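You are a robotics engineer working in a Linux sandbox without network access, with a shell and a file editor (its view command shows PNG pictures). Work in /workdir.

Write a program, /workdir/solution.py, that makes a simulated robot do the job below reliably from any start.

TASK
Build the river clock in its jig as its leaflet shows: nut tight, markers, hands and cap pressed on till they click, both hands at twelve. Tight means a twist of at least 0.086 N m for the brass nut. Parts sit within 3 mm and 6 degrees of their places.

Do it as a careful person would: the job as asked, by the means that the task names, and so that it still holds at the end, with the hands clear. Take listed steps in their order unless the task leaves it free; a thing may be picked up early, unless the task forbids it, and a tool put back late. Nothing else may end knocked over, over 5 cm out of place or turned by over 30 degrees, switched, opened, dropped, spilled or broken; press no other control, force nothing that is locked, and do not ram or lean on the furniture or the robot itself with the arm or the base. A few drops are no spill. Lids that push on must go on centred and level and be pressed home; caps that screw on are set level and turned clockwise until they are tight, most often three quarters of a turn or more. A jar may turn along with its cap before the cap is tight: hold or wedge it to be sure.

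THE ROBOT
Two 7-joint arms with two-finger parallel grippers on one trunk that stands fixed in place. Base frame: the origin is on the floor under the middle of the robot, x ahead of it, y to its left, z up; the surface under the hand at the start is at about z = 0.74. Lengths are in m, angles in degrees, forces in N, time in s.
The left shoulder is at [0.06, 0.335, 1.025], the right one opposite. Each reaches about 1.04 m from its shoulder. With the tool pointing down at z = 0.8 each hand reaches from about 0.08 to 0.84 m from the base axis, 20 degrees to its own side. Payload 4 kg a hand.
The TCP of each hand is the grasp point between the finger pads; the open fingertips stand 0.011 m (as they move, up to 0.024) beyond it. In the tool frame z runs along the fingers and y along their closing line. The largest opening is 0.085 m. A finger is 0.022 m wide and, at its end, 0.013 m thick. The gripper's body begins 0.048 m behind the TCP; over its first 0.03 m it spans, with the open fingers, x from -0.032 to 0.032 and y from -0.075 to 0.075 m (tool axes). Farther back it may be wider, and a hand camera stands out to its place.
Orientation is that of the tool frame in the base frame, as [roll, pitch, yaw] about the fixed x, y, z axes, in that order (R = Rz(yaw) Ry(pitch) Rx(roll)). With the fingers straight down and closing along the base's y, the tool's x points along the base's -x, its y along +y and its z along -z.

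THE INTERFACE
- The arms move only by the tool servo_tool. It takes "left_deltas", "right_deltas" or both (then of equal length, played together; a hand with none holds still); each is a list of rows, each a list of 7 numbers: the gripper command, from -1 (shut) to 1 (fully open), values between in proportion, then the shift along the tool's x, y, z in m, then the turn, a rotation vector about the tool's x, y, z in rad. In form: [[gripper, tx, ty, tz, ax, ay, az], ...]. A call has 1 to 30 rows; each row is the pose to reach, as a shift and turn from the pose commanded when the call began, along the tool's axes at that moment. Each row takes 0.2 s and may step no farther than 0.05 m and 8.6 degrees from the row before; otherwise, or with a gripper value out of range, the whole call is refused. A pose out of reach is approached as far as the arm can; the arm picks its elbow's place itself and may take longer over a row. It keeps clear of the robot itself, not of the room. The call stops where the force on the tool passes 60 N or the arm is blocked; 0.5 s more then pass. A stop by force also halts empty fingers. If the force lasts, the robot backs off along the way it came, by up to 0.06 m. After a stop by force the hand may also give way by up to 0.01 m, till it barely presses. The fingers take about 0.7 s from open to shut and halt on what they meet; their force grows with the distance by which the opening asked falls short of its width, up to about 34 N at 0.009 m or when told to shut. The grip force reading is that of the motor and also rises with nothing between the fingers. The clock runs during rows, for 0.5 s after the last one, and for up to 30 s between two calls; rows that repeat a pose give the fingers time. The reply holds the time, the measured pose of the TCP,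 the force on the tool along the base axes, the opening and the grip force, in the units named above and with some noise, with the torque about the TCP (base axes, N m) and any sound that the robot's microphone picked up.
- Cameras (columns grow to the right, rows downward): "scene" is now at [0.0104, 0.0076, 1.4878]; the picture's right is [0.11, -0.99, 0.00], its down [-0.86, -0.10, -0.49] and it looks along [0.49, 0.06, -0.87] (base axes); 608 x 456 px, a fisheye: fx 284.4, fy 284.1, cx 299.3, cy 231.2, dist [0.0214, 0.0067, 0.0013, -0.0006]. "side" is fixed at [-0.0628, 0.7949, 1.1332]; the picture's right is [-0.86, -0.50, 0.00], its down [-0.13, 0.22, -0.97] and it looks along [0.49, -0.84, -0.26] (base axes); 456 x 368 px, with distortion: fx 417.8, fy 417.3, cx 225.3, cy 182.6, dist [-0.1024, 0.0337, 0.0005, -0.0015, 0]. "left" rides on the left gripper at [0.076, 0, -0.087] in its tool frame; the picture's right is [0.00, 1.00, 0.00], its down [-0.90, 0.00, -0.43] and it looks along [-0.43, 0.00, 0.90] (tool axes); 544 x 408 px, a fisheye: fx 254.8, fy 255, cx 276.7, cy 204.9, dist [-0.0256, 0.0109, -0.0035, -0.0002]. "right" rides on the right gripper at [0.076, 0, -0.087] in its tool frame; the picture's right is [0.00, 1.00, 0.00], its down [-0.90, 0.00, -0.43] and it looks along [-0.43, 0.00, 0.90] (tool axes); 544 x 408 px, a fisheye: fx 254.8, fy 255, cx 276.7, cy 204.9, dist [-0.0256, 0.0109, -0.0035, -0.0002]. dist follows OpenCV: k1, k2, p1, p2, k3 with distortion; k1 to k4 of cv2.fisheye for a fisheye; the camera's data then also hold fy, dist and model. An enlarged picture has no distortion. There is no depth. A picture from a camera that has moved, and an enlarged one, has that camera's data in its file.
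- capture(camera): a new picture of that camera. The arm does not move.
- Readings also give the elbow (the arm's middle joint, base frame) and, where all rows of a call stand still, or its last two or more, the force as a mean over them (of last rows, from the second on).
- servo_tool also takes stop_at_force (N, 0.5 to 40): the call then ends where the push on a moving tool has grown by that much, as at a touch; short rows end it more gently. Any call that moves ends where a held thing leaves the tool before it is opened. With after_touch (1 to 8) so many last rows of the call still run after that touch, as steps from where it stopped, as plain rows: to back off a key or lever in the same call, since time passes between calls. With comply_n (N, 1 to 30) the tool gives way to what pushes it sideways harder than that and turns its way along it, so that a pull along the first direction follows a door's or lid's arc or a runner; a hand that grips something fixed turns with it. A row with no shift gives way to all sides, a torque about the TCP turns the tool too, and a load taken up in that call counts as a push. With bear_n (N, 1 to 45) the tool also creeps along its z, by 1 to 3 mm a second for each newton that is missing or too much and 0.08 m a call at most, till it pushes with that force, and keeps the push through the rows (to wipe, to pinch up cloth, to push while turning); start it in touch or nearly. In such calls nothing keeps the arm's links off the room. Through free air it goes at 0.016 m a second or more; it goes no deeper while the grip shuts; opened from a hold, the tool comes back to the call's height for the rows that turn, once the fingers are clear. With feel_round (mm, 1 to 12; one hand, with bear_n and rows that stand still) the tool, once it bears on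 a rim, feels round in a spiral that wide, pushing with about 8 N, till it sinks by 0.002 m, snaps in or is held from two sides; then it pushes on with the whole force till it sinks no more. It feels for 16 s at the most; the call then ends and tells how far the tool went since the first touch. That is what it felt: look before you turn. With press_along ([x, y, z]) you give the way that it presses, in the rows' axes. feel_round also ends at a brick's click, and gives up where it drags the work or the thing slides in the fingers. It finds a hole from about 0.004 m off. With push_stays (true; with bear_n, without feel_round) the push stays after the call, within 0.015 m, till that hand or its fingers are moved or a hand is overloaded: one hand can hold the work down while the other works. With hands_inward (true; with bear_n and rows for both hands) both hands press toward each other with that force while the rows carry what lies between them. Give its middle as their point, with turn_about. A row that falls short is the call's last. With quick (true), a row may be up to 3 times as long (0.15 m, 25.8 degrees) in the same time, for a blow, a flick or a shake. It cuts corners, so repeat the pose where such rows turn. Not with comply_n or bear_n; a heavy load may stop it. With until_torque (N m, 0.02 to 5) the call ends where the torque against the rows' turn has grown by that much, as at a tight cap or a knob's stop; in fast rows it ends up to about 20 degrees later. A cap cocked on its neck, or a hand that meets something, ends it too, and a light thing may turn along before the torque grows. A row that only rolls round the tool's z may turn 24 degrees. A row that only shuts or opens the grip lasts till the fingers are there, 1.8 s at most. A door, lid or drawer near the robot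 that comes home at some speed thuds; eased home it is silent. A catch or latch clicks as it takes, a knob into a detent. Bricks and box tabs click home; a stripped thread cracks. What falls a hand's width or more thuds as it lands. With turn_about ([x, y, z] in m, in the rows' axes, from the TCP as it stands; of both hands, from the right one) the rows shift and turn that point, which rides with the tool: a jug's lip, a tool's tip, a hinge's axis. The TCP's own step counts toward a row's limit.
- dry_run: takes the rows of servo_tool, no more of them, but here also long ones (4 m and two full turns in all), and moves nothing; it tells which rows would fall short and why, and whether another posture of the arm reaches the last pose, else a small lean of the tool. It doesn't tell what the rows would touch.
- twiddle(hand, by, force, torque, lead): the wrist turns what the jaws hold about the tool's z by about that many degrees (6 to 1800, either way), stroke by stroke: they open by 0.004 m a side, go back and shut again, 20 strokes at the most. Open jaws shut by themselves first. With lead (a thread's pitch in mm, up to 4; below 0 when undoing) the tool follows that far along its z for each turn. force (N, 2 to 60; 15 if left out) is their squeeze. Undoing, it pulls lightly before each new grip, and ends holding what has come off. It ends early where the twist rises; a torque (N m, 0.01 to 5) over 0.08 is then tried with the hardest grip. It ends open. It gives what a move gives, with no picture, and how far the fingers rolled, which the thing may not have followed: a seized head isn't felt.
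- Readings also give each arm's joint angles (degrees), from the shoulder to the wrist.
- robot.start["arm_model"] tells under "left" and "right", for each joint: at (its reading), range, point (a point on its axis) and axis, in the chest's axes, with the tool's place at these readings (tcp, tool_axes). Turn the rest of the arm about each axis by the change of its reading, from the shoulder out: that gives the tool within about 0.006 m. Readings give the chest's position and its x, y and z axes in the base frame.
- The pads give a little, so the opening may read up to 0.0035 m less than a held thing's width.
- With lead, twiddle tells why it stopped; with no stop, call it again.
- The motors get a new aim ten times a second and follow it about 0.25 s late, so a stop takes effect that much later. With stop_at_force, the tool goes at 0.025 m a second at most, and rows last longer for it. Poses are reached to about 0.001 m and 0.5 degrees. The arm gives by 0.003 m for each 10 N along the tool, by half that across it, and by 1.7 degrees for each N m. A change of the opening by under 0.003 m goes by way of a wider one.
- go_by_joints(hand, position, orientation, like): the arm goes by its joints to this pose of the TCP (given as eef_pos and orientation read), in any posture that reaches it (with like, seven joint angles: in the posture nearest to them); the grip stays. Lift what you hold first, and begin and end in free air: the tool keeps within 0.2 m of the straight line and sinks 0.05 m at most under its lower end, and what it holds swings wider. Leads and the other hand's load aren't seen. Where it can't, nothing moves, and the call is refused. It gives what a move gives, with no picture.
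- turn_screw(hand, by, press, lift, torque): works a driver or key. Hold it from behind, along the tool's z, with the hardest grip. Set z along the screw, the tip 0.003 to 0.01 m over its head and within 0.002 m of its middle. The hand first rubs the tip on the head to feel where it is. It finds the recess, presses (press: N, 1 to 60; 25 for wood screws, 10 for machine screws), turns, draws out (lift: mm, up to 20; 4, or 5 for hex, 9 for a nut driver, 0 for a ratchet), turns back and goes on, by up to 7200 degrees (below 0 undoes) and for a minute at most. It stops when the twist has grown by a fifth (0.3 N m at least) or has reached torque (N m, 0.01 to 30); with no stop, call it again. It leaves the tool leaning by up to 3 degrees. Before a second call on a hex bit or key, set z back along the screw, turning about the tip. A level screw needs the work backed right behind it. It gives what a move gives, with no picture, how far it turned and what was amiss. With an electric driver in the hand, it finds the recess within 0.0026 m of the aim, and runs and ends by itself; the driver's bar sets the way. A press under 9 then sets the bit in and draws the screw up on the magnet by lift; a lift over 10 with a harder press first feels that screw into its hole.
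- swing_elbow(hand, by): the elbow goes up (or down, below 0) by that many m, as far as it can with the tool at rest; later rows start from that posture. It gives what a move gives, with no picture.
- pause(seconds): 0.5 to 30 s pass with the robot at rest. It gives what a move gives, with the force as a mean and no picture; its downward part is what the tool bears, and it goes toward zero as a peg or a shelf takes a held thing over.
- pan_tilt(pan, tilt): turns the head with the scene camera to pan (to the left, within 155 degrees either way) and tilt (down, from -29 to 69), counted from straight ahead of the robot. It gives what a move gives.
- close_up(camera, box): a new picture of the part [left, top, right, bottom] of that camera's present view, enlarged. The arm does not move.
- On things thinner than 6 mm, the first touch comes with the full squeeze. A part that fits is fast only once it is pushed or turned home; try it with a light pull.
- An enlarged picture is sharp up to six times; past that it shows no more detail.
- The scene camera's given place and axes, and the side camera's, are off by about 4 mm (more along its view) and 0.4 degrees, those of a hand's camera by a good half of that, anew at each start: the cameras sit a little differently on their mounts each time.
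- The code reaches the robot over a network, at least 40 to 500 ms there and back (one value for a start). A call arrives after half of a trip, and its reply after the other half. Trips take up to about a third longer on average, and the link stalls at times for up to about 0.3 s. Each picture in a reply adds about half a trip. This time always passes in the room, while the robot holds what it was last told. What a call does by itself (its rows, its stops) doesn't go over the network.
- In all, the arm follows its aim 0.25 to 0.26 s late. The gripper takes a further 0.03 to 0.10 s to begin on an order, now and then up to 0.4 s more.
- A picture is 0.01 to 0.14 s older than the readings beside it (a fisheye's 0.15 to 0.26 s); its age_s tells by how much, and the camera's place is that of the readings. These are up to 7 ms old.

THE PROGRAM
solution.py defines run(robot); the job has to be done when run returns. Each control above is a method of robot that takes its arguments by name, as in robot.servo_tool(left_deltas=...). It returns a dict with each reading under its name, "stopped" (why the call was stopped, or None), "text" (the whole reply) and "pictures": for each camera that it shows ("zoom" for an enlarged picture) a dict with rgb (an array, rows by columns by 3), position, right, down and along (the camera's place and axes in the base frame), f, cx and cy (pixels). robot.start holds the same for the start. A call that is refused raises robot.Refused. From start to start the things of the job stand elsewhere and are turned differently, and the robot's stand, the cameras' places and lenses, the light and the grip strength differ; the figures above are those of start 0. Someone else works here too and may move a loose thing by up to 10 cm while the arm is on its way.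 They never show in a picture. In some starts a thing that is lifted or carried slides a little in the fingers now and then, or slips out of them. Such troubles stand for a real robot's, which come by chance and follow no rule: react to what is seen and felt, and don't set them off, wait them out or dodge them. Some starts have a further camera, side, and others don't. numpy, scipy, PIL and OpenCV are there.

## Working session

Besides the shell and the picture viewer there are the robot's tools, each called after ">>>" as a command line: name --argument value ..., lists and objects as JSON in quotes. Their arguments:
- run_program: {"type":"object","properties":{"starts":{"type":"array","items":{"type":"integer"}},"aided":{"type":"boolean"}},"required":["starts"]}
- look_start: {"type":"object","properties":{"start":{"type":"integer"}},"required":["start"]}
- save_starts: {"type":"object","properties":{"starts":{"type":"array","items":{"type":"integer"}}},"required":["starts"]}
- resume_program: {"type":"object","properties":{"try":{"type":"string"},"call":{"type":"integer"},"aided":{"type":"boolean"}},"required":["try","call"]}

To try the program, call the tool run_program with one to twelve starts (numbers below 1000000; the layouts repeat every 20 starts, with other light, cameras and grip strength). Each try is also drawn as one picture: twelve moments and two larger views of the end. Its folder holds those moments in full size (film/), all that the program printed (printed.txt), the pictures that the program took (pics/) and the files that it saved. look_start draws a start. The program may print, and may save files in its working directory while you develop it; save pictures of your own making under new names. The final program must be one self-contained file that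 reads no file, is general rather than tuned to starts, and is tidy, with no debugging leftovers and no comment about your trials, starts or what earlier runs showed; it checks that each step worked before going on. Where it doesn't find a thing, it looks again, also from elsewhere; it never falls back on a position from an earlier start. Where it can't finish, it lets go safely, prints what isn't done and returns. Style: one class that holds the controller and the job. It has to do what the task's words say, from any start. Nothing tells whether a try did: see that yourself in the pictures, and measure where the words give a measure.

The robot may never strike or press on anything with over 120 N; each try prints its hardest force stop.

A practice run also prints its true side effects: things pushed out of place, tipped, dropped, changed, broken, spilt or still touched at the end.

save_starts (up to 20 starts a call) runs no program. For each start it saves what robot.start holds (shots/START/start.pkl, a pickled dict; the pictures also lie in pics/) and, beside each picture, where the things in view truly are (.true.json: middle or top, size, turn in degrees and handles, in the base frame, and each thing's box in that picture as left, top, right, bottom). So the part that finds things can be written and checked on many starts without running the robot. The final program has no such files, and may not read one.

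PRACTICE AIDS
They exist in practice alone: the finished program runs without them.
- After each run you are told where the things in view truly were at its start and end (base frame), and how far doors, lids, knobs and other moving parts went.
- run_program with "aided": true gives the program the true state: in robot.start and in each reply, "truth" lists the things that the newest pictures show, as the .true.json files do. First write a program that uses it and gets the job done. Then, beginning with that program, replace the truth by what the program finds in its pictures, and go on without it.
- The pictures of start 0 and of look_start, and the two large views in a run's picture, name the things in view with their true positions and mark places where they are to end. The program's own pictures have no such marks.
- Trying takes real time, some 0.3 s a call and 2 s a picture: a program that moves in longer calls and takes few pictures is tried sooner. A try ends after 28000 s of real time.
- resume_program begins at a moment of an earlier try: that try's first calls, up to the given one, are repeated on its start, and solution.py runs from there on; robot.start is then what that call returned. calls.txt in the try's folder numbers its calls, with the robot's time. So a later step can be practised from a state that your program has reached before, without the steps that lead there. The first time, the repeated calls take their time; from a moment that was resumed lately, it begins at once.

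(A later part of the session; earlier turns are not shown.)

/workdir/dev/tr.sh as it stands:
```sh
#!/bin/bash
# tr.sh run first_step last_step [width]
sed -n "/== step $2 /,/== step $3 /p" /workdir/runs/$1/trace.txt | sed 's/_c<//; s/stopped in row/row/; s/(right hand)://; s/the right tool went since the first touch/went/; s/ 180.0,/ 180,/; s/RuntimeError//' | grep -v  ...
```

>>> run_program --starts '[1000,1001,1002,1003,1004,1005,1006,1007,1008,1009]'

```text
start 1000: the program ran to its end; ended at 2931 s after 1140 calls; force stops 0; side effects: none; picture: runs/047_start1000/film.png
truly, at the start (base frame, m): clock movement middle [0.383, 0.292, 0.772], turned -68.0 degrees; river dial middle [0.568, 0.297, 0.799], turned -113.0 degrees; rubber washer middle [0.561, -0.071, 0.757], turned -88.0 degrees; steel washer middle [0.497, -0.074, 0.757], turned -88.0 degrees; brass hour marker middle [0.352, -0.143, 0.755], turned -88.0 degrees; maple hour marker middle [0.353, -0.181, 0.755], turned -88.0 degrees; maple hour marker middle [0.354, -0.219, 0.755], turned -88.0 degrees; brass hour marker middle [0.355, -0.257, 0.755], turned -88.0 degrees; maple hour marker middle [0.357, -0.295, 0.755], turned -88.0 degrees; maple hour marker middle [0.358, -0.333, 0.755], turned -88.0 degrees; brass hour marker middle [0.394, -0.142, 0.755], turned -88.0 degrees; maple hour marker middle [0.395, -0.18, 0.755], turned -88.0 degrees; maple hour marker middle [0.396, -0.218, 0.755], turned -88.0 degrees; brass hour marker middle [0.397, -0.256, 0.755], turned -88.0 degrees; maple hour marker middle [0.399, -0.294, 0.755], turned -88.0 degrees; maple hour marker middle [0.4, -0.331, 0.755], turned -88.0 degrees
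truly, at the end (base frame, m): clock movement middle [0.465, 0.07, 0.821], turned -90.0 degrees; river dial middle [0.47, 0.069, 0.817], turned -89.0 degrees; rubber washer middle [0.465, 0.07, 0.806], turned -115.0 degrees; steel washer middle [0.465, 0.069, 0.827], turned -107.0 degrees; brass hour marker middle [0.528, 0.07, 0.824], turned -87.0 degrees; maple hour marker middle [0.353, -0.181, 0.755], turned -88.0 degrees; maple hour marker middle [0.354, -0.219, 0.755], turned -88.0 degrees; brass hour marker middle [0.402, 0.068, 0.824], turned -88.0 degrees; maple hour marker middle [0.357, -0.295, 0.755], turned -88.0 degrees; maple hour marker middle [0.358, -0.333, 0.755], turned -88.0 degrees; brass hour marker middle [0.394, -0.142, 0.755], turned -88.0 degrees; maple hour marker middle [0.395, -0.18, 0.755], turned -88.0 degrees; maple hour marker middle [0.396, -0.218, 0.755], turned -88.0 degrees; brass hour marker middle [0.466, 0.006, 0.824], turned -88.0 degrees; maple hour marker middle [0.399, -0.294, 0.755], turned -88.0 degrees; maple hour marker middle [0.4, -0.331, 0.755], turned -88.0 degrees
marker 9: it isn't to be seen
marker 9: it isn't to be seen
marker 9: it isn't to be seen
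marker 9: it isn't to be seen
marker 9: it isn't to be seen
marker 9: it isn't to be seen
marker 9: it isn't to be seen
marker 9: it isn't to be seen
marker 9: it isn't to be seen
marker 9: it isn't to be seen
marker 9: it isn't to be seen
marker 9: it isn't to be seen
Not done: marker 9, marker 4, marker 5, marker 7, marker 8, marker 10, marker 11, marker 1, marker 2, dial check, hour hand, minute hand, cap, hand check
t 2930.5 calls 1140

start 1001: the program ran to its end; ended at 1403 s after 686 calls; force stops 0; side effects: none; picture: runs/047_start1001/film.png
truly, at the start (base frame, m): clock movement middle [0.38, 0.268, 0.772], turned -82.0 degrees; river dial middle [0.549, 0.302, 0.799], turned -70.0 degrees; rubber washer middle [0.624, -0.129, 0.757], turned -92.0 degrees; steel washer middle [0.56, -0.127, 0.757], turned -92.0 degrees; brass hour marker middle [0.353, -0.059, 0.755], turned -86.0 degrees; maple hour marker middle [0.356, -0.097, 0.755], turned -86.0 degrees; maple hour marker middle [0.359, -0.135, 0.755], turned -86.0 degrees; brass hour marker middle [0.362, -0.173, 0.755], turned -86.0 degrees; maple hour marker middle [0.365, -0.211, 0.755], turned -86.0 degrees; maple hour marker middle [0.368, -0.248, 0.755], turned -86.0 degrees; brass hour marker middle [0.395, -0.056, 0.755], turned -86.0 degrees; maple hour marker middle [0.398, -0.094, 0.755], turned -86.0 degrees; maple hour marker middle [0.401, -0.132, 0.755], turned -86.0 degrees; brass hour marker middle [0.404, -0.169, 0.755], turned -86.0 degrees; maple hour marker middle [0.407, -0.207, 0.755], turned -86.0 degrees; maple hour marker middle [0.409, -0.245, 0.755], turned -86.0 degrees
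truly, at the end (base frame, m): clock movement middle [0.465, 0.07, 0.821], turned -90.0 degrees; river dial middle [0.471, 0.07, 0.817], turned -89.0 degrees; rubber washer middle [0.465, 0.07, 0.806], turned -122.0 degrees; steel washer middle [0.465, 0.07, 0.827], turned -114.0 degrees; brass hour marker middle [0.402, 0.069, 0.824], turned -86.0 degrees; maple hour marker middle [0.411, 0.037, 0.824], turned 173.0 degrees; maple hour marker middle [0.498, 0.016, 0.824], turned -83.0 degrees; brass hour marker middle [0.464, 0.133, 0.824], turned -86.0 degrees; maple hour marker middle [0.433, 0.124, 0.824], turned -83.0 degrees; maple hour marker middle [0.519, 0.102, 0.824], turned -83.0 degrees; brass hour marker middle [0.528, 0.071, 0.824], turned -88.0 degrees; maple hour marker middle [0.41, 0.1, 0.824], turned -85.0 degrees; maple hour marker middle [0.496, 0.125, 0.824], turned -84.0 degrees; brass hour marker middle [0.466, 0.007, 0.824], turned -85.0 degrees; maple hour marker middle [0.52, 0.039, 0.824], turned -83.0 degrees; maple hour marker middle [0.435, 0.015, 0.824], turned -85.0 degrees
marker 12: the right arm: stopped in row 12 (right hand): the held thing left the tool; the commanded pose is now the measured one
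marker 12: the fingers missed it
marker 5: it didn't click
The clock is built.
t 1402.7 calls 686

start 1002: the program ran to its end; ended at 1199 s after 549 calls; force stops 0; side effects: none; picture: runs/047_start1002/film.png
truly, at the start (base frame, m): clock movement middle [0.388, 0.263, 0.772], turned -76.0 degrees; river dial middle [0.599, 0.29, 0.799], turned -100.0 degrees; rubber washer middle [0.554, -0.144, 0.757], turned -60.0 degrees; steel washer middle [0.499, -0.176, 0.757], turned -60.0 degrees; brass hour marker middle [0.36, -0.106, 0.755], turned -85.0 degrees; maple hour marker middle [0.364, -0.143, 0.755], turned -85.0 degrees; maple hour marker middle [0.367, -0.181, 0.755], turned -85.0 degrees; brass hour marker middle [0.37, -0.219, 0.755], turned -85.0 degrees; maple hour marker middle [0.374, -0.257, 0.755], turned -85.0 degrees; maple hour marker middle [0.377, -0.295, 0.755], turned -85.0 degrees; brass hour marker middle [0.402, -0.102, 0.755], turned -85.0 degrees; maple hour marker middle [0.405, -0.14, 0.755], turned -85.0 degrees; maple hour marker middle [0.409, -0.177, 0.755], turned -85.0 degrees; brass hour marker middle [0.412, -0.215, 0.755], turned -85.0 degrees; maple hour marker middle [0.416, -0.253, 0.755], turned -85.0 degrees; maple hour marker middle [0.419, -0.291, 0.755], turned -85.0 degrees
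truly, at the end (base frame, m): clock movement middle [0.465, 0.07, 0.821], turned -90.0 degrees; river dial middle [0.471, 0.07, 0.817], turned -88.0 degrees; rubber washer middle [0.465, 0.07, 0.806], turned -93.0 degrees; steel washer middle [0.465, 0.07, 0.827], turned -93.0 degrees; brass hour marker middle [0.464, 0.133, 0.824], turned -83.0 degrees; maple hour marker middle [0.41, 0.1, 0.824], turned -82.0 degrees; maple hour marker middle [0.521, 0.04, 0.824], turned -82.0 degrees; brass hour marker middle [0.467, 0.007, 0.824], turned -83.0 degrees; maple hour marker middle [0.519, 0.103, 0.824], turned -84.0 degrees; maple hour marker middle [0.432, 0.123, 0.824], turned -81.0 degrees; brass hour marker middle [0.402, 0.068, 0.824], turned -83.0 degrees; maple hour marker middle [0.435, 0.014, 0.824], turned -79.0 degrees; maple hour marker middle [0.498, 0.016, 0.824], turned -82.0 degrees; brass hour marker middle [0.529, 0.071, 0.825], turned -81.0 degrees; maple hour marker middle [0.496, 0.125, 0.824], turned -83.0 degrees; maple hour marker middle [0.412, 0.037, 0.825], turned -83.0 degrees
The clock is built.
t 1199.3 calls 549

start 1003: the program ran to its end; ended at 1105 s after 464 calls; force stops 0; side effects: none; picture: runs/047_start1003/film.png
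truly, at the start (base frame, m): clock movement middle [0.432, 0.22, 0.772], turned -125.0 degrees; river dial middle [0.416, 0.421, 0.799], turned -124.0 degrees; rubber washer middle [0.609, -0.119, 0.757], turned -93.0 degrees; steel washer middle [0.545, -0.116, 0.757], turned -93.0 degrees; brass hour marker middle [0.351, -0.151, 0.755], turned -80.0 degrees; maple hour marker middle [0.358, -0.188, 0.755], turned -80.0 degrees; maple hour marker middle [0.364, -0.225, 0.755], turned -80.0 degrees; brass hour marker middle [0.371, -0.263, 0.755], turned -80.0 degrees; maple hour marker middle [0.377, -0.3, 0.755], turned -80.0 degrees; maple hour marker middle [0.384, -0.338, 0.755], turned -80.0 degrees; brass hour marker middle [0.392, -0.143, 0.755], turned -80.0 degrees; maple hour marker middle [0.399, -0.181, 0.755], turned -80.0 degrees; maple hour marker middle [0.405, -0.218, 0.755], turned -80.0 degrees; brass hour marker middle [0.412, -0.256, 0.755], turned -80.0 degrees; maple hour marker middle [0.418, -0.293, 0.755], turned -80.0 degrees; maple hour marker middle [0.425, -0.331, 0.755], turned -80.0 degrees
truly, at the end (base frame, m): clock movement middle [0.465, 0.07, 0.821], turned -90.0 degrees; river dial middle [0.47, 0.069, 0.817], turned -90.0 degrees; rubber washer middle [0.465, 0.07, 0.806], turned -123.0 degrees; steel washer middle [0.464, 0.069, 0.827], turned -109.0 degrees; brass hour marker middle [0.464, 0.006, 0.824], turned -81.0 degrees; maple hour marker middle [0.496, 0.015, 0.824], turned -80.0 degrees; maple hour marker middle [0.433, 0.123, 0.824], turned -81.0 degrees; brass hour marker middle [0.401, 0.069, 0.824], turned -81.0 degrees; maple hour marker middle [0.496, 0.124, 0.824], turned -80.0 degrees; maple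 hour marker middle [0.433, 0.014, 0.824], turned -78.0 degrees; brass hour marker middle [0.527, 0.069, 0.824], turned -80.0 degrees; maple hour marker middle [0.519, 0.038, 0.824], turned -80.0 degrees; maple hour marker middle [0.41, 0.037, 0.824], turned -80.0 degrees; brass hour marker middle [0.464, 0.132, 0.824], turned -80.0 degrees; maple hour marker middle [0.41, 0.1, 0.824], turned -79.0 degrees; maple hour marker middle [0.519, 0.101, 0.824], turned -80.0 degrees
The clock is built.
t 1105.2 calls 464

start 1004: the program ran to its end; ended at 1335 s after 588 calls; force stops 0; side effects: none; picture: runs/047_start1004/film.png
truly, at the start (base frame, m): clock movement middle [0.38, 0.289, 0.772], turned -98.0 degrees; river dial middle [0.546, 0.268, 0.799], turned -111.0 degrees; rubber washer middle [0.614, -0.104, 0.757], turned -89.0 degrees; steel washer middle [0.55, -0.104, 0.757], turned -89.0 degrees; brass hour marker middle [0.375, -0.071, 0.755], turned -98.0 degrees; maple hour marker middle [0.37, -0.108, 0.755], turned -98.0 degrees; maple hour marker middle [0.364, -0.146, 0.755], turned -98.0 degrees; brass hour marker middle [0.358, -0.183, 0.755], turned -98.0 degrees; maple hour marker middle [0.353, -0.221, 0.755], turned -98.0 degrees; maple hour marker middle [0.347, -0.259, 0.755], turned -98.0 degrees; brass hour marker middle [0.417, -0.077, 0.755], turned -98.0 degrees; maple hour marker middle [0.411, -0.114, 0.755], turned -98.0 degrees; maple hour marker middle [0.406, -0.152, 0.755], turned -98.0 degrees; brass hour marker middle [0.4, -0.189, 0.755], turned -98.0 degrees; maple hour marker middle [0.394, -0.227, 0.755], turned -98.0 degrees; maple hour marker middle [0.389, -0.265, 0.755], turned -98.0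 degrees
truly, at the end (base frame, m): clock movement middle [0.466, 0.071, 0.821], turned -90.0 degrees; river dial middle [0.471, 0.071, 0.817], turned -90.0 degrees; rubber washer middle [0.466, 0.07, 0.806], turned -118.0 degrees; steel washer middle [0.466, 0.07, 0.827], turned -112.0 degrees; brass hour marker middle [0.402, 0.07, 0.824], turned -100.0 degrees; maple hour marker middle [0.497, 0.016, 0.825], turned -99.0 degrees; maple hour marker middle [0.52, 0.102, 0.824], turned -70.0 degrees; brass hour marker middle [0.465, 0.134, 0.824], turned -99.0 degrees; maple hour marker middle [0.496, 0.125, 0.824], turned -101.0 degrees; maple hour marker middle [0.433, 0.125, 0.824], turned -101.0 degrees; brass hour marker middle [0.465, 0.008, 0.824], turned -100.0 degrees; maple hour marker middle [0.52, 0.039, 0.824], turned -100.0 degrees; maple hour marker middle [0.41, 0.102, 0.824], turned -98.0 degrees; brass hour marker middle [0.528, 0.071, 0.824], turned -100.0 degrees; maple hour marker middle [0.434, 0.016, 0.824], turned -99.0 degrees; maple hour marker middle [0.411, 0.039, 0.825], turned -100.0 degrees
marker 11: the right arm: stopped in row 12 (right hand): the held thing left the tool; the commanded pose is now the measured one
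The clock is built.
t 1335.3 calls 588

start 1005: the program ran to its end; ended at 518 s after 187 calls; force stops 0; side effects: none; picture: runs/047_start1005/film.png
truly, at the start (base frame, m): clock movement middle [0.377, 0.261, 0.772], turned -109.0 degrees; river dial middle [0.549, 0.27, 0.799], turned -120.0 degrees; rubber washer middle [0.671, -0.151, 0.757], turned -113.0 degrees; steel washer middle [0.613, -0.126, 0.757], turned -113.0 degrees; brass hour marker middle [0.347, -0.093, 0.755], turned -77.0 degrees; maple hour marker middle [0.356, -0.13, 0.755], turned -77.0 degrees; maple hour marker middle [0.364, -0.167, 0.755], turned -77.0 degrees; brass hour marker middle [0.373, -0.204, 0.755], turned -77.0 degrees; maple hour marker middle [0.381, -0.241, 0.755], turned -77.0 degrees; maple hour marker middle [0.389, -0.278, 0.755], turned -77.0 degrees; brass hour marker middle [0.388, -0.083, 0.755], turned -77.0 degrees; maple hour marker middle [0.397, -0.12, 0.755], turned -77.0 degrees; maple hour marker middle [0.405, -0.157, 0.755], turned -77.0 degrees; brass hour marker middle [0.414, -0.194, 0.755], turned -77.0 degrees; maple hour marker middle [0.422, -0.232, 0.755], turned -77.0 degrees; maple hour marker middle [0.43, -0.269, 0.755], turned -77.0 degrees
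truly, at the end (base frame, m): clock movement middle [0.417, 0.184, 0.782], turned -113.0 degrees; river dial middle [0.519, 0.237, 0.788], turned -125.0 degrees; rubber washer middle [0.671, -0.151, 0.757], turned -113.0 degrees; steel washer middle [0.613, -0.126, 0.757], turned -113.0 degrees; brass hour marker middle [0.347, -0.093, 0.755], turned -77.0 degrees; maple hour marker middle [0.356, -0.13, 0.755], turned -77.0 degrees; maple hour marker middle [0.364, -0.167, 0.755], turned -77.0 degrees; brass hour marker middle [0.373, -0.204, 0.755], turned -77.0 degrees; maple hour marker middle [0.381, -0.241, 0.755], turned -77.0 degrees; maple hour marker middle [0.389, -0.278, 0.755], turned -77.0 degrees; brass hour marker middle [0.388, -0.083, 0.755], turned -77.0 degrees; maple hour marker middle [0.397, -0.12, 0.755], turned -77.0 degrees; maple hour marker middle [0.405, -0.157, 0.755], turned -77.0 degrees; brass hour marker middle [0.414, -0.194, 0.755], turned -77.0 degrees; maple hour marker middle [0.422, -0.232, 0.755], turned -77.0 degrees; maple hour marker middle [0.43, -0.269, 0.755], turned -77.0 degrees
movement: it didn't go down to its seat
movement: it isn't to be seen
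movement: it isn't to be seen
movement: it isn't to be seen
movement: it isn't to be seen
movement: it isn't to be seen
movement: it isn't to be seen
movement: it isn't to be seen
movement: it isn't to be seen
movement: it isn't to be seen
movement: it isn't to be seen
movement: it isn't to be seen
Not done: movement, movement check, rubber washer, dial, dial check, steel washer, nut, dial check, marker 12, marker 3, marker 6, marker 9, marker 4, marker 5, marker 7, marker 8, marker 10, marker 11, marker 1, marker 2, dial check, hour hand, minute hand, cap, hand check
t 517.8 calls 187

start 1006: the program ran to its end; ended at 1491 s after 560 calls; force stops 0; side effects: none; picture: runs/047_start1006/film.png
truly, at the start (base frame, m): clock movement middle [0.392, 0.244, 0.772], turned -74.0 degrees; river dial middle [0.546, 0.356, 0.799], turned -98.0 degrees; rubber washer middle [0.59, -0.149, 0.757], turned -84.0 degrees; steel washer middle [0.527, -0.156, 0.757], turned -84.0 degrees; brass hour marker middle [0.344, -0.104, 0.755], turned -77.0 degrees; maple hour marker middle [0.353, -0.141, 0.755], turned -77.0 degrees; maple hour marker middle [0.361, -0.178, 0.755], turned -77.0 degrees; brass hour marker middle [0.37, -0.215, 0.755], turned -77.0 degrees; maple hour marker middle [0.379, -0.253, 0.755], turned -77.0 degrees; maple hour marker middle [0.387, -0.29, 0.755], turned -77.0 degrees; brass hour marker middle [0.385, -0.095, 0.755], turned -77.0 degrees; maple hour marker middle [0.394, -0.132, 0.755], turned -77.0 degrees; maple hour marker middle [0.402, -0.169, 0.755], turned -77.0 degrees; brass hour marker middle [0.411, -0.206, 0.755], turned -77.0 degrees; maple hour marker middle [0.419, -0.243, 0.755], turned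 -77.0 degrees; maple hour marker middle [0.428, -0.28, 0.755], turned -77.0 degrees
truly, at the end (base frame, m): clock movement middle [0.465, 0.071, 0.821], turned -90.0 degrees; river dial middle [0.471, 0.07, 0.817], turned -89.0 degrees; rubber washer middle [0.465, 0.071, 0.806], turned -115.0 degrees; steel washer middle [0.465, 0.07, 0.827], turned -112.0 degrees; brass hour marker middle [0.402, 0.069, 0.824], turned -78.0 degrees; maple hour marker middle [0.52, 0.04, 0.824], turned -76.0 degrees; maple hour marker middle [0.433, 0.124, 0.824], turned -78.0 degrees; brass hour marker middle [0.528, 0.072, 0.824], turned -78.0 degrees; maple hour marker middle [0.519, 0.103, 0.824], turned -77.0 degrees; maple hour marker middle [0.435, 0.015, 0.824], turned -78.0 degrees; brass hour marker middle [0.464, 0.133, 0.824], turned -78.0 degrees; maple hour marker middle [0.411, 0.038, 0.824], turned -78.0 degrees; maple hour marker middle [0.498, 0.017, 0.824], turned -76.0 degrees; brass hour marker middle [0.466, 0.007, 0.824], turned -78.0 degrees; maple hour marker middle [0.496, 0.126, 0.824], turned -76.0 degrees; maple hour marker middle [0.41, 0.101, 0.824], turned -78.0 degrees
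nut: it slipped out of the fingers
cap: the right arm: stopped in row 8 (right hand): the held thing left the tool; the commanded pose is now the measured one
The clock is built.
t 1491.0 calls 560

start 1007: the program ran to its end; ended at 744 s after 363 calls; force stops 0; side effects: none; picture: runs/047_start1007/film.png
truly, at the start (base frame, m): clock movement middle [0.373, 0.249, 0.772], turned -77.0 degrees; river dial middle [0.552, 0.375, 0.799], turned -110.0 degrees; rubber washer middle [0.643, -0.115, 0.757], turned -101.0 degrees; steel washer middle [0.58, -0.103, 0.757], turned -101.0 degrees; brass hour marker middle [0.406, -0.086, 0.755], turned -99.0 degrees; maple hour marker middle [0.401, -0.123, 0.755], turned -99.0 degrees; maple hour marker middle [0.395, -0.161, 0.755], turned -99.0 degrees; brass hour marker middle [0.389, -0.199, 0.755], turned -99.0 degrees; maple hour marker middle [0.384, -0.236, 0.755], turned -99.0 degrees; maple hour marker middle [0.378, -0.274, 0.755], turned -99.0 degrees; brass hour marker middle [0.448, -0.092, 0.755], turned -99.0 degrees; maple hour marker middle [0.442, -0.13, 0.755], turned -99.0 degrees; maple hour marker middle [0.437, -0.167, 0.755], turned -99.0 degrees; brass hour marker middle [0.431, -0.205, 0.755], turned -99.0 degrees; maple hour marker middle [0.425, -0.242, 0.755], turned -99.0 degrees; maple hour marker middle [0.419, -0.28, 0.755], turned -99.0 degrees
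truly, at the end (base frame, m): clock movement middle [0.386, 0.211, 0.772], turned -128.0 degrees; river dial middle [0.552, 0.375, 0.799], turned -110.0 degrees; rubber washer middle [0.429, 0.243, 0.741], turned 111.0 degrees; steel washer middle [0.58, -0.103, 0.757], turned -101.0 degrees; brass hour marker middle [0.406, -0.086, 0.755], turned -99.0 degrees; maple hour marker middle [0.401, -0.123, 0.755], turned -99.0 degrees; maple hour marker middle [0.395, -0.161, 0.755], turned -99.0 degrees; brass hour marker middle [0.389, -0.199, 0.755], turned -99.0 degrees; maple hour marker middle [0.384, -0.236, 0.755], turned -99.0 degrees; maple hour marker middle [0.378, -0.274, 0.755], turned -99.0 degrees; brass hour marker middle [0.448, -0.092, 0.755], turned -99.0 degrees; maple hour marker middle [0.442, -0.13, 0.755], turned -99.0 degrees; maple hour marker middle [0.437, -0.167, 0.755], turned -99.0 degrees; brass hour marker middle [0.431, -0.205, 0.755], turned -99.0 degrees; maple hour marker middle [0.425, -0.242, 0.755], turned -99.0 degrees; maple hour marker middle [0.419, -0.28, 0.755], turned -99.0 degrees
rubber washer: it didn't go down to its seat
rubber washer: it isn't to be seen
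rubber washer: it isn't to be seen
rubber washer: it isn't to be seen
rubber washer: it isn't to be seen
rubber washer: it isn't to be seen
rubber washer: it isn't to be seen
rubber washer: it isn't to be seen
rubber washer: it isn't to be seen
rubber washer: it isn't to be seen
rubber washer: it isn't to be seen
rubber washer: it isn't to be seen
Not done: rubber washer, dial, dial check, steel washer, nut, dial check, marker 12, marker 3, marker 6, marker 9, marker 4, marker 5, marker 7, marker 8, marker 10, marker 11, marker 1, marker 2, dial check, hour hand, minute hand, cap, hand check
t 743.8 calls 363

start 1008: the program ran to its end; ended at 1302 s after 547 calls; force stops 0; side effects: none; picture: runs/047_start1008/film.png
truly, at the start (base frame, m): clock movement middle [0.359, 0.274, 0.772], turned -77.0 degrees; river dial middle [0.534, 0.338, 0.799], turned -65.0 degrees; rubber washer middle [0.632, -0.119, 0.757], turned -93.0 degrees; steel washer middle [0.568, -0.115, 0.757], turned -93.0 degrees; brass hour marker middle [0.403, -0.109, 0.755], turned -99.0 degrees; maple hour marker middle [0.398, -0.147, 0.755], turned -99.0 degrees; maple hour marker middle [0.392, -0.184, 0.755], turned -99.0 degrees; brass hour marker middle [0.386, -0.222, 0.755], turned -99.0 degrees; maple hour marker middle [0.38, -0.259, 0.755], turned -99.0 degrees; maple hour marker middle [0.374, -0.297, 0.755], turned -99.0 degrees; brass hour marker middle [0.445, -0.116, 0.755], turned -99.0 degrees; maple hour marker middle [0.439, -0.153, 0.755], turned -99.0 degrees; maple hour marker middle [0.433, -0.191, 0.755], turned -99.0 degrees; brass hour marker middle [0.427, -0.228, 0.755], turned -99.0 degrees; maple hour marker middle [0.422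, -0.266, 0.755], turned -99.0 degrees; maple hour marker middle [0.416, -0.303, 0.755], turned -99.0 degrees
truly, at the end (base frame, m): clock movement middle [0.465, 0.07, 0.821], turned -90.0 degrees; river dial middle [0.471, 0.071, 0.817], turned -87.0 degrees; rubber washer middle [0.465, 0.071, 0.806], turned -124.0 degrees; steel washer middle [0.465, 0.071, 0.827], turned -120.0 degrees; brass hour marker middle [0.403, 0.067, 0.824], turned -99.0 degrees; maple hour marker middle [0.494, 0.127, 0.824], turned -100.0 degrees; maple hour marker middle [0.431, 0.124, 0.824], turned -99.0 degrees; brass hour marker middle [0.469, 0.008, 0.824], turned -99.0 degrees; maple hour marker middle [0.41, 0.099, 0.824], turned -99.0 degrees; maple hour marker middle [0.519, 0.105, 0.824], turned -100.0 degrees; brass hour marker middle [0.529, 0.074, 0.824], turned 98.0 degrees; maple hour marker middle [0.413, 0.036, 0.824], turned -99.0 degrees; maple hour marker middle [0.437, 0.015, 0.824], turned -100.0 degrees; brass hour marker middle [0.462, 0.134, 0.824], turned -99.0 degrees; maple hour marker middle [0.522, 0.042, 0.824], turned -102.0 degrees; maple hour marker middle [0.5, 0.018, 0.824], turned -99.0 degrees
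marker 12: the fingers missed it
The clock is built.
t 1302.1 calls 547

start 1009: the program ran to its end; ended at 2187 s after 923 calls; force stops 0; side effects: none; picture: runs/047_start1009/film.png
truly, at the start (base frame, m): clock movement middle [0.378, 0.217, 0.772], turned -106.0 degrees; river dial middle [0.572, 0.302, 0.799], turned -122.0 degrees; rubber washer middle [0.616, -0.14, 0.757], turned -83.0 degrees; steel washer middle [0.553, -0.148, 0.757], turned -83.0 degrees; brass hour marker middle [0.404, -0.128, 0.755], turned -90.0 degrees; maple hour marker middle [0.404, -0.166, 0.755], turned -90.0 degrees; maple hour marker middle [0.404, -0.204, 0.755], turned -90.0 degrees; brass hour marker middle [0.404, -0.242, 0.755], turned -90.0 degrees; maple hour marker middle [0.404, -0.28, 0.755], turned -90.0 degrees; maple hour marker middle [0.404, -0.318, 0.755], turned -90.0 degrees; brass hour marker middle [0.446, -0.128, 0.755], turned -90.0 degrees; maple hour marker middle [0.446, -0.166, 0.755], turned -90.0 degrees; maple hour marker middle [0.446, -0.204, 0.755], turned -90.0 degrees; brass hour marker middle [0.446, -0.242, 0.755], turned -90.0 degrees; maple hour marker middle [0.446, -0.28, 0.755], turned -90.0 degrees; maple hour marker middle [0.446, -0.318, 0.755], turned -90.0 degrees
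truly, at the end (base frame, m): clock movement middle [0.465, 0.07, 0.821], turned -90.0 degrees; river dial middle [0.47, 0.071, 0.817], turned -89.0 degrees; rubber washer middle [0.465, 0.07, 0.806], turned -115.0 degrees; steel washer middle [0.465, 0.07, 0.827], turned -112.0 degrees; brass hour marker middle [0.464, 0.133, 0.824], turned -90.0 degrees; maple hour marker middle [0.404, -0.166, 0.755], turned -90.0 degrees; maple hour marker middle [0.404, -0.204, 0.755], turned -90.0 degrees; brass hour marker middle [0.402, 0.07, 0.824], turned -89.0 degrees; maple hour marker middle [0.434, 0.016, 0.824], turned -90.0 degrees; maple hour marker middle [0.404, -0.318, 0.755], turned -90.0 degrees; brass hour marker middle [0.465, 0.007, 0.824], turned -89.0 degrees; maple hour marker middle [0.41, 0.101, 0.824], turned -90.0 degrees; maple hour marker middle [0.41, 0.038, 0.824], turned -91.0 degrees; brass hour marker middle [0.528, 0.071, 0.824], turned -89.0 degrees; maple hour marker middle [0.489, -0.021, 0.745], turned -67.0 degrees; maple hour marker middle [0.446, -0.318, 0.755], turned -90.0 degrees
marker 8: the right arm: stopped in row 24 (right hand): the held thing left the tool; the commanded pose is now the measured one
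marker 8: the fingers missed it
marker 8: it isn't to be seen
marker 8: it isn't to be seen
marker 8: it isn't to be seen
marker 8: the fingers met something on their way down
marker 8: the fingers missed it
marker 8: it isn't to be seen
marker 8: the fingers met something on their way down
marker 8: the fingers missed it
marker 8: it isn't to be seen
marker 8: the right arm: stopped in row 2 (right hand): the arm was blocked (upper arm on something outside); the commanded pose is now the measured one
Not done: marker 8, marker 10, marker 11, marker 1, marker 2, dial check, hour hand, minute hand, cap, hand check
t 2187.0 calls 923
```

```bash
cd /workdir; dev/tr.sh 047_start1005 0 3 170 | head -70
```

```text
== step 0 finding the jig after call 0
1 t2.9 prepare<traced l [400.0 521.4 1039.6] 180.3,0.0,-90.1 F[0.0 -0.4 0.1] op85.4 ELBOW [0.2365, -0.4187, 1.395]
2 t7.3 prepare<traced r [450.1 -269.4 1040.6] 179.8,0.0,90.2 F[-0.2 0.6 -0.4] op85.4
3 t9.1 prepare<traced r [450.1 -269.4 1040.5] 179.8,0.1,90.3 F[-0.2 0.0 0.2] op85.4
    FIT#0 spot_jig score 0.51 at [467.8 70.8 740.0] yaw 0.1 d [0.4 -0.9 0.0] 0.0
8 t18.0 settle<travel l [467.9 146.8 919.2] 179.7,0.1,-90.0 F[0.3 -1.0 0.4] op85.4
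10 t20.3 grip<calibrate l [468.0 146.6 919.6] 179.8,0.1,-90.0 F[-0.5 0.1 -0.5] op60.4
    FIT#1 calibrate score 0.47 at [1.8 2.4 -1.7] yaw 0.0 d [1.8 2.4 -1.7] 0.0
12 t22.8 grip<calibrate l [468.0 146.6 919.6] 179.8,0.1,-90.0 F[-0.5 0.1 0.3] op30.3
    FIT#2 calibrate score 0.38 at [1.1 2.4 -1.5] yaw 0.0 d [1.1 2.4 -1.5] 0.0
    FIT#3 prepare score 0.52 at [465.2 69.9 740.0] yaw 0.1 d [-2.6 -0.9 0.0] 0.0
== step 1 movement after call 14
    FIT#4 fit_dial<spot_dial score 0.38 at [543.8 270.6 808.0] yaw 0.0 d [-3.0 1.9 0.0] 0.0
    FIT#5 fit_dial<spot_dial score 0.42 at [543.5 270.8 808.0] yaw -29.6 d [-0.2 0.3 0.0] -29.6
    FIT#6 spot_movement score 0.69 at [377.8 259.7 740.0] yaw -18.9 d [-1.9 -2.2 0.0] 0.6
    FIT#7 spot_movement score 0.18 at [257.2 464.2 740.0] yaw -90.3 d [-20.8 -9.8 0.0] -0.3
    FIT#8 spot_movement score 0.16 at [660.6 -462.1 740.0] yaw -33.2 d [-6.0 -8.6 0.0] -5.9
15 t32.8 settle<travel l [377.4 259.0 840.1] 179.7,0.0,-108.7 F[1.1 0.4 0.3] op75.7
    FIT#9 fetch_movement score 0.01 at [380.2 248.9 740.0] yaw -25.3 d [2.4 -10.9 0.0] -6.5
    FIT#10 fit_dial<spot_dial score 0.38 at [544.2 271.0 808.0] yaw 0.0 d [-2.6 2.2 0.0] 0.0
    FIT#11 fit_dial<spot_dial score 0.42 at [543.7 271.0 808.0] yaw -29.8 d [-0.5 0.0 0.0] -29.8
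    FIT#12 spot_movement score 0.61 at [451.9 216.2 740.0] yaw -18.4 d [-2.3 -2.3 0.0] 0.0
    FIT#13 spot_movement score 0.19 at [257.2 466.1 740.0] yaw -89.7 d [-20.8 -7.9 0.0] 0.3
    FIT#14 spot_movement score 0.16 at [655.0 -463.8 740.0] yaw -33.3 d [-10.1 -10.1 0.0] -5.9
23 t53.5 settle<travel l [451.9 216.3 841.5] 180,0.0,-149.1 F[-0.2 -1.0 0.2] op27.2
    FIT#15 fetch_movement score 0.63 at [451.9 216.7 740.0] yaw -18.5 d [0.0 0.5 0.0] -0.1
25 t58.3 settle<fetch_movement l [451.5 215.8 785.1] 179.9,0.0,-149.1 F[0.1 0.3 1.0] op27.2
26 t59.9 grip<take l [450.7 214.7 786.5] 179.9,0.0,-149.0 F[0.7 0.7 0.0] op7.7
27 t61.9 shift<fetch_movement l [453.1 218.0 809.2] 180,0.0,-149.0 F[-0.3 -0.4 -0.4] op7.7
28 t63.7 shift<fetch_movement l [423.3 200.0 808.7] 180,0.0,-149.1 F[0.6 0.2 -0.5] op7.7
31 t70.5 settle<bring l [464.7 69.7 874.5] 180.1,0.1,-179.9 F[-0.7 0.4 -0.2] op7.7
32 t72.7 settle<set_movement l [465.6 68.3 853.8] 180.1,0.1,-179.9 F[0.4 0.6 -0.4] op7.7
33 t74.3 lower<set_movement l [464.3 69.8 845.8] 180.1,0.1,-179.9 F[0.1 0.0 0.2] op7.7
34 t78.3 bear<lower l [465.8 69.3 841.3] 180.1,0.1,-179.9 F[-0.6 1.3 5.8] op7.7
36 t83.5 bear<lower l [465.9 70.0 841.3] 180.1,0.1,-179.9 F[0.9 1.3 3.7] op7.7
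38 t102.3 bear<lower l [464.3 67.2 840.7] 180,0.2,178.9 F[1.2 0.2 4.7] op7.2 the left tool went since the first touch: [-0.0006, -0.0033, -0.0001]
41 t122.6 bear<lower l [465.7 66.4 842.1] 179.9,0.2,179.1 F[1.9 -0.9 4.6] op7.2 the left tool went since the first touch: [0.0, -0.0034, -0.0001]
44 t143.0 bear<lower l [465.5 67.2 841.1] 180.1,0.2,179.0 F[0.4 -0.4 3.9] op7.2 the left tool went since the first touch: [-0.0003, -0.0028, -0.0001]
46 t148.3 bear<lower l [465.5 67.0 841.0] 180.1,0.1,-179.9 F[-0.7 1.3 6.2] op7.2
!!  movement ("it didn't go down to its seat")
50 t156.9 settle<travel l [448.6 212.6 814.3] 179.8,0.1,-149.4 F[-6.2 -4.2 8.7] op7.2
51 t158.4 shift<probe l [450.6 214.5 812.5] 179.9,0.2,-149.3 F[-0.2 -0.9 1.4] op7.2 row 2 (left hand): touch
52 t160.0 grip<put_back l [450.7 214.3 812.5] 179.9,0.2,-149.3 F[0.2 -0.1 0.5] op27.3
    FIT#16 fit_dial<spot_dial score 0.12 at [526.2 243.3 808.0] yaw 0.0 d [18.0 9.0 0.0] 0.0
    FIT#17 fit_dial<spot_dial score 0.08 at [527.5 239.6 808.0] yaw 59.8 d [1.2 -3.8 0.0] 59.8
    FIT#18 fit_dial<spot_dial score 0.15 at [519.9 237.9 758.0] yaw 0.0 d [-24.8 -13.1 0.0] 0.0
    FIT#19 fit_dial<spot_dial score 0.11 at [520.7 237.4 758.0] yaw -142.4 d [0.8 -0.5 0.0] -142.4
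59 t176.6 settle<travel l [399.1 375.8 1048.4] 180.1,0.0,-90.0 F[1.1 0.5 -0.2] op27.3
61 t180.4 settle<travel l [569.1 375.0 1049.1] 180.1,0.1,-90.0 F[0.1 -0.9 -0.4] op27.3
63 t184.6 settle<travel l [570.3 155.2 1049.1] 180.1,0.1,-90.0 F[0.0 0.1 -0.4] op27.3
65 t188.6 settle<travel l [401.3 156.1 1049.5] 180.1,0.1,-90.0 F[0.3 -0.3 0.1] op27.3
    FIT#20 fit_dial<spot_dial score 0.19 at [538.4 253.9 808.0] yaw 0.0 d [29.2 21.4 0.0] 0.0
    FIT#21 fit_dial<spot_dial score 0.12 at [538.4 254.2 808.0] yaw -75.3 d [0.0 0.3 0.0] -75.3
    FIT#22 fit_dial<spot_dial score 0.21 at [513.9 236.0 758.0] yaw 0.0 d [2.2 -4.1 0.0] 0.0
    FIT#23 fit_dial<spot_dial score 0.14 at [511.6 235.2 758.0] yaw 38.5 d [-2.2 -0.8 0.0] 38.5
!!  movement ("it isn't to be seen")
    FIT#24 fit_dial<spot_dial score 0.12 at [526.2 243.3 808.0] yaw 0.0 d [18.0 9.0 0.0] 0.0
    FIT#25 fit_dial<spot_dial score 0.08 at [527.5 239.6 808.0] yaw 59.8 d [1.2 -3.8 0.0] 59.8
    FIT#26 fit_dial<spot_dial score 0.15 at [519.9 237.9 758.0] yaw 0.0 d [-24.8 -13.1 0.0] 0.0
    FIT#27 fit_dial<spot_dial score 0.11 at [520.7 237.4 758.0] yaw -142.4 d [0.8 -0.5 0.0] -142.4
    FIT#28 fit_dial<spot_dial score 0.12 at [525.8 243.3 808.0] yaw 0.0 d [17.6 9.0 0.0] 0.0
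    FIT#29 fit_dial<spot_dial score 0.07 at [526.6 239.8 808.0] yaw 49.3 d [0.8 -3.5 0.0] 49.3
    FIT#30 fit_dial<spot_dial score 0.15 at [520.7 242.7 758.0] yaw 0.0 d [-24.0 -8.3 0.0] 0.0
    FIT#31 fit_dial<spot_dial score 0.11 at [520.7 242.7 758.0] yaw -124.0 d [0.0 0.0 0.0] -124.0
71 t211.6 settle<travel l [400.5 376.7 1050.9] 180.1,0.0,-90.0 F[0.5 0.6 0.5] op27.3
73 t215.5 settle<travel l [569.5 375.9 1050.0] 180.1,0.1,-90.0 F[-0.3 -0.6 -0.5] op27.3
75 t219.6 settle<travel l [571.8 155.1 1049.4] 180.1,0.1,-90.0 F[-0.7 -1.1 0.2] op27.3
77 t223.6 settle<travel l [400.8 155.8 1049.4] 180.1,0.1,-90.0 F[0.0 0.8 0.4] op27.3
    FIT#32 fit_dial<spot_dial score 0.19 at [539.3 253.4 808.0] yaw 0.0 d [29.2 21.0 0.0] 0.0
    FIT#33 fit_dial<spot_dial score 0.11 at [539.6 253.9 808.0] yaw 15.0 d [0.2 0.5 0.0] 15.0
```

```bash
cd /workdir && dev/tr.sh 047_start1007 0 4 170 | head -80
```

```text
== step 0 finding the jig after call 0
1 t2.6 prepare<traced l [399.7 519.3 1039.8] 180.2,-0.2,-90.0 F[-0.8 0.7 1.0] op85.2 ELBOW [0.2251, -0.4724, 1.3821]
2 t6.8 prepare<traced r [449.4 -270.4 1039.7] 179.8,-0.1,90.0 F[-0.6 0.2 0.0] op85.1
3 t7.9 prepare<traced r [449.3 -270.4 1039.6] 179.8,-0.1,90.0 F[0.3 0.1 -0.3] op85.1
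    FIT#0 spot_jig score 0.48 at [474.5 63.8 740.0] yaw 0.4 d [1.3 -0.9 0.0] -0.3
8 t13.3 settle<travel l [475.1 140.1 917.7] 179.9,0.3,-89.8 F[0.6 0.0 -0.2] op85.2
10 t14.4 grip<calibrate l [475.0 139.8 917.8] 179.9,0.3,-89.8 F[0.0 0.8 -0.4] op60.4
    FIT#1 calibrate score 0.44 at [-1.1 -2.3 -0.4] yaw 0.0 d [-1.1 -2.3 -0.4] 0.0
12 t16.1 grip<calibrate l [475.0 139.8 917.8] 179.9,0.3,-89.8 F[-0.1 -0.5 -0.1] op30.3
    FIT#2 calibrate score 0.43 at [-0.7 -2.1 -1.6] yaw 0.0 d [-0.7 -2.1 -1.6] 0.0
    FIT#3 prepare score 0.52 at [465.9 69.8 740.0] yaw 0.2 d [-8.6 6.0 0.0] -0.2
== step 1 movement after call 14
    FIT#4 fit_dial<spot_dial score 0.37 at [546.7 378.0 808.0] yaw 0.0 d [-2.6 1.9 0.0] 0.0
    FIT#5 fit_dial<spot_dial score 0.39 at [546.0 378.0 808.0] yaw -19.3 d [-0.8 0.0 0.0] -19.3
    FIT#6 spot_movement score 0.22 at [255.1 131.2 740.0] yaw -89.7 d [-21.9 -9.7 0.0] 0.3
    FIT#7 spot_movement score 0.10 at [265.7 -93.1 740.0] yaw -88.5 d [-11.8 7.9 0.0] 1.5
    FIT#8 spot_movement score 0.69 at [372.4 247.9 740.0] yaw 13.0 d [-2.2 -2.3 0.0] 0.0
    FIT#9 spot_movement score 0.19 at [253.1 468.7 740.0] yaw -89.7 d [-22.9 -11.8 0.0] 0.3
15 t25.3 settle<travel l [371.3 250.0 838.5] 179.9,0.4,-77.1 F[0.0 -0.1 0.2] op75.1
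    FIT#10 fetch_movement score 0.57 at [373.9 248.3 740.0] yaw 12.8 d [1.5 0.4 0.0] -0.2
17 t29.7 settle<fetch_movement l [373.9 248.6 767.8] 179.9,0.4,-77.1 F[0.1 -0.1 0.0] op75.1
18 t31.3 grip<take l [374.2 248.6 768.2] 180,0.4,-77.1 F[0.7 0.2 0.0] op56.0
19 t32.9 shift<fetch_movement l [373.6 249.8 789.1] 180,0.3,-77.1 F[0.1 0.1 -0.4] op56.0
22 t39.2 settle<bring l [464.3 69.2 854.8] 180,-0.2,-89.9 F[0.4 0.2 -0.7] op56.0
23 t41.0 settle<set_movement l [466.5 69.9 834.6] 180,-0.1,-89.9 F[0.1 0.0 -1.3] op56.0
24 t42.2 lower<set_movement l [465.8 70.2 827.3] 180,-0.1,-89.9 F[-0.9 0.3 0.1] op56.0
25 t45.7 bear<lower l [465.2 69.6 817.1] 180,0.2,-89.9 F[-1.1 -0.5 3.5] op56.0
27 t47.5 grip<set_movement l [465.2 69.7 817.1] 180,0.0,-89.8 F[-0.9 0.7 0.8] op68.1
== step 2 movement check after call 30
33 t57.8 grip<calibrate r [466.5 -5.2 916.9] 180,0.1,90.0 F[0.4 0.5 1.2] op60.2
    FIT#11 calibrate score 0.38 at [0.0 -0.4 4.8] yaw 0.0 d [0.0 -0.4 4.8] 0.0
35 t59.3 grip<calibrate r [466.5 -5.2 916.9] 180,0.1,90.0 F[0.2 0.1 0.1] op30.5
    FIT#12 calibrate score 0.37 at [0.0 -0.4 4.6] yaw 0.0 d [0.0 -0.4 4.6] 0.0
    FIT#13 check_movement score 0.68 at [465.2 70.3 789.0] yaw -0.0 d [-0.7 0.5 0.0] -0.2
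== step 3 rubber washer after call 41
42 t70.3 settle<travel r [645.2 -117.2 809.3] 180.1,0.0,120.1 F[-1.3 -0.1 -0.3] op39.0
    FIT#14 see<grasp score 0.46 at [642.7 -114.4 756.0] yaw 120.0 d [-2.8 2.6 0.0] 0.0
44 t73.3 settle<descend r [642.2 -115.0 774.1] 180.1,0.0,120.1 F[0.1 0.4 0.2] op39.0
45 t74.5 grip<take r [642.2 -115.0 774.1] 180.1,0.0,120.1 F[0.0 0.5 0.5] op28.0
48 t81.8 settle<bring r [465.6 70.5 882.7] 179.9,-0.1,90.3 F[0.3 0.7 0.1] op28.0
    FIT#15 see<straighten score 0.39 at [464.8 67.8 864.6] yaw 90.3 d [-0.8 -3.0 0.0] 0.0
50 t83.5 lower<set_washer r [465.8 72.9 875.7] 179.9,-0.1,90.3 F[-0.1 0.3 0.6] op28.0
51 t87.2 bear<lower r [467.1 73.4 864.1] 179.4,-0.3,90.3 F[0.7 0.6 0.6] op12.5 row 15  the held thing left the tool;  the measured one
53 t91.6 bear<lower r [467.0 73.3 857.7] 179.6,-0.2,90.3 F[0.2 -0.9 3.1] op8.1
55 t96.0 bear<lower r [467.0 73.3 857.7] 179.6,-0.2,90.3 F[-0.5 -0.2 3.4] op8.1
57 t113.5 bear<lower r [464.7 72.1 858.9] 179.7,-0.3,89.3 F[0.5 0.8 2.4] op7.8 went: [-0.0012, -0.0012, 0.0005]
60 t132.9 bear<lower r [466.4 74.2 860.3] 179.6,-0.3,89.9 F[0.4 0.2 2.9] op7.8 went: [-0.0008, 0.0, -0.0001]
63 t151.8 bear<lower r [465.4 72.8 860.6] 179.4,-0.2,89.9 F[1.1 0.0 2.8] op7.8 went: [-0.0014, -0.0001, 0.0002]
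65 t156.2 bear<lower r [466.3 73.3 860.8] 179.6,-0.2,90.5 F[-0.5 0.0 3.3] op7.8
!!  rubber washer ("it didn't go down to its seat")
69 t162.5 settle<travel r [388.0 211.3 809.2] 180.3,-1.2,59.7 F[-6.4 -10.8 48.6] op7.8
70 t163.7 shift<probe r [388.1 211.2 810.6] 180.4,-1.3,59.9 F[0.8 -0.3 3.8] op7.8 row 3  touch
71 t164.7 grip<lay_down r [388.5 211.6 808.3] 180.4,-1.3,59.9 F[-0.5 -0.6 0.7] op17.5
72 t166.8 shift<lay_down r [386.3 209.9 856.1] 180.4,-1.3,59.9 F[0.2 -0.1 0.5] op17.5
    TUMBLED#0 RUBBER ev 43 score 0.13 guess [385.4 204.6 747.0] at [370.4 202.4 769.1] yaw 248 tilt 54
    TUMBLED#1 RUBBER ev -19 score -0.09 guess [465.2 70.3 812.5] at [431.1 66.1 771.1] yaw 180 tilt 72
    TUMBLED#2 RUBBER ev -40 score -0.24 guess [645.5 -117.0 757.5] at [647.7 -124.8 727.8] yaw 86 tilt 90
    TUMBLED#3 RUBBER ev -35 score -0.20 guess [673.1 -438.0 747.0] at [683.6 -403.6 814.3] yaw 7 tilt 90
    TUMBLED#4 RUBBER ev -46 score -0.23 guess [732.3 -436.4 747.0] at [748.3 -443.6 761.7] yaw 259 tilt 72
    TUMBLED#5 RUBBER ev -35 score -0.21 guess [683.7 -454.7 747.0] at [681.0 -456.2 771.4] yaw 0 tilt 90
!!  rubber washer ("it isn't to be seen")
103 t235.7 settle<travel r [466.5 69.3 887.9] 179.8,-0.1,90.1 F[-0.5 0.5 -0.2] op48.3
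    FIT#16 see<see_seated score 0.05 at [467.4 65.1 805.0] yaw 90.0 d [2.2 -5.2 0.0] 0.0
    TUMBLED#6 RUBBER ev 12 score 0.07 guess [465.2 70.3 812.5] at [461.9 95.5 807.1] yaw 90 tilt 84
    TUMBLED#7 RUBBER ev -39 score -0.23 guess [645.5 -117.0 757.5] at [645.6 -124.0 733.6] yaw 86 tilt 90
!!  rubber washer ("it isn't to be seen")
119 t264.1 settle<travel r [466.1 69.7 888.3] 179.9,0.0,90.0 F[0.6 -0.7 0.5] op48.3
    FIT#17 see<see_seated score 0.05 at [467.8 65.1 805.0] yaw 90.0 d [2.6 -5.3 0.0] 0.0
    TUMBLED#8 RUBBER ev -39 score -0.23 guess [465.2 70.3 812.5] at [437.8 71.7 787.6] yaw 23 tilt 96
    TUMBLED#9 RUBBER ev -40 score -0.24 guess [645.5 -117.0 757.5] at [644.2 -124.9 735.9] yaw 86 tilt 90
    TUMBLED#10 RUBBER ev -33 score -0.18 guess [710.0 -461.8 747.0] at [692.9 -465.0 759.7] yaw 157 tilt 96
    TUMBLED#11 RUBBER ev -35 score -0.17 guess [728.3 -442.0 747.0] at [761.0 -449.5 750.2] yaw 270 tilt 66
!!  rubber washer ("it isn't to be seen")
143 t309.9 settle<travel r [464.6 69.6 888.0] 179.9,0.0,90.0 F[0.0 -0.2 0.4] op48.5
    FIT#18 see<see_seated score 0.05 at [468.7 65.3 805.0] yaw 90.0 d [3.6 -5.0 0.0] 0.0
    TUMBLED#12 RUBBER ev 14 score 0.08 guess [465.2 70.3 812.5] at [475.2 95.4 802.7] yaw 90 tilt 84
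    TUMBLED#13 RUBBER ev -40 score -0.24 guess [645.5 -117.0 757.5] at [645.7 -124.6 730.7] yaw 86 tilt 90
    TUMBLED#14 RUBBER ev -33 score -0.20 guess [678.7 -442.0 747.0] at [679.2 -463.1 748.7] yaw 0 tilt 90
    TUMBLED#15 RUBBER ev -46 score -0.23 guess [763.4 -433.8 747.0] at [769.3 -450.8 749.5] yaw 263 tilt 66
    TUMBLED#16 RUBBER ev -22 score -0.11 guess [713.7 -443.2 747.0] at [748.3 -453.0 745.3] yaw 270 tilt 66
```

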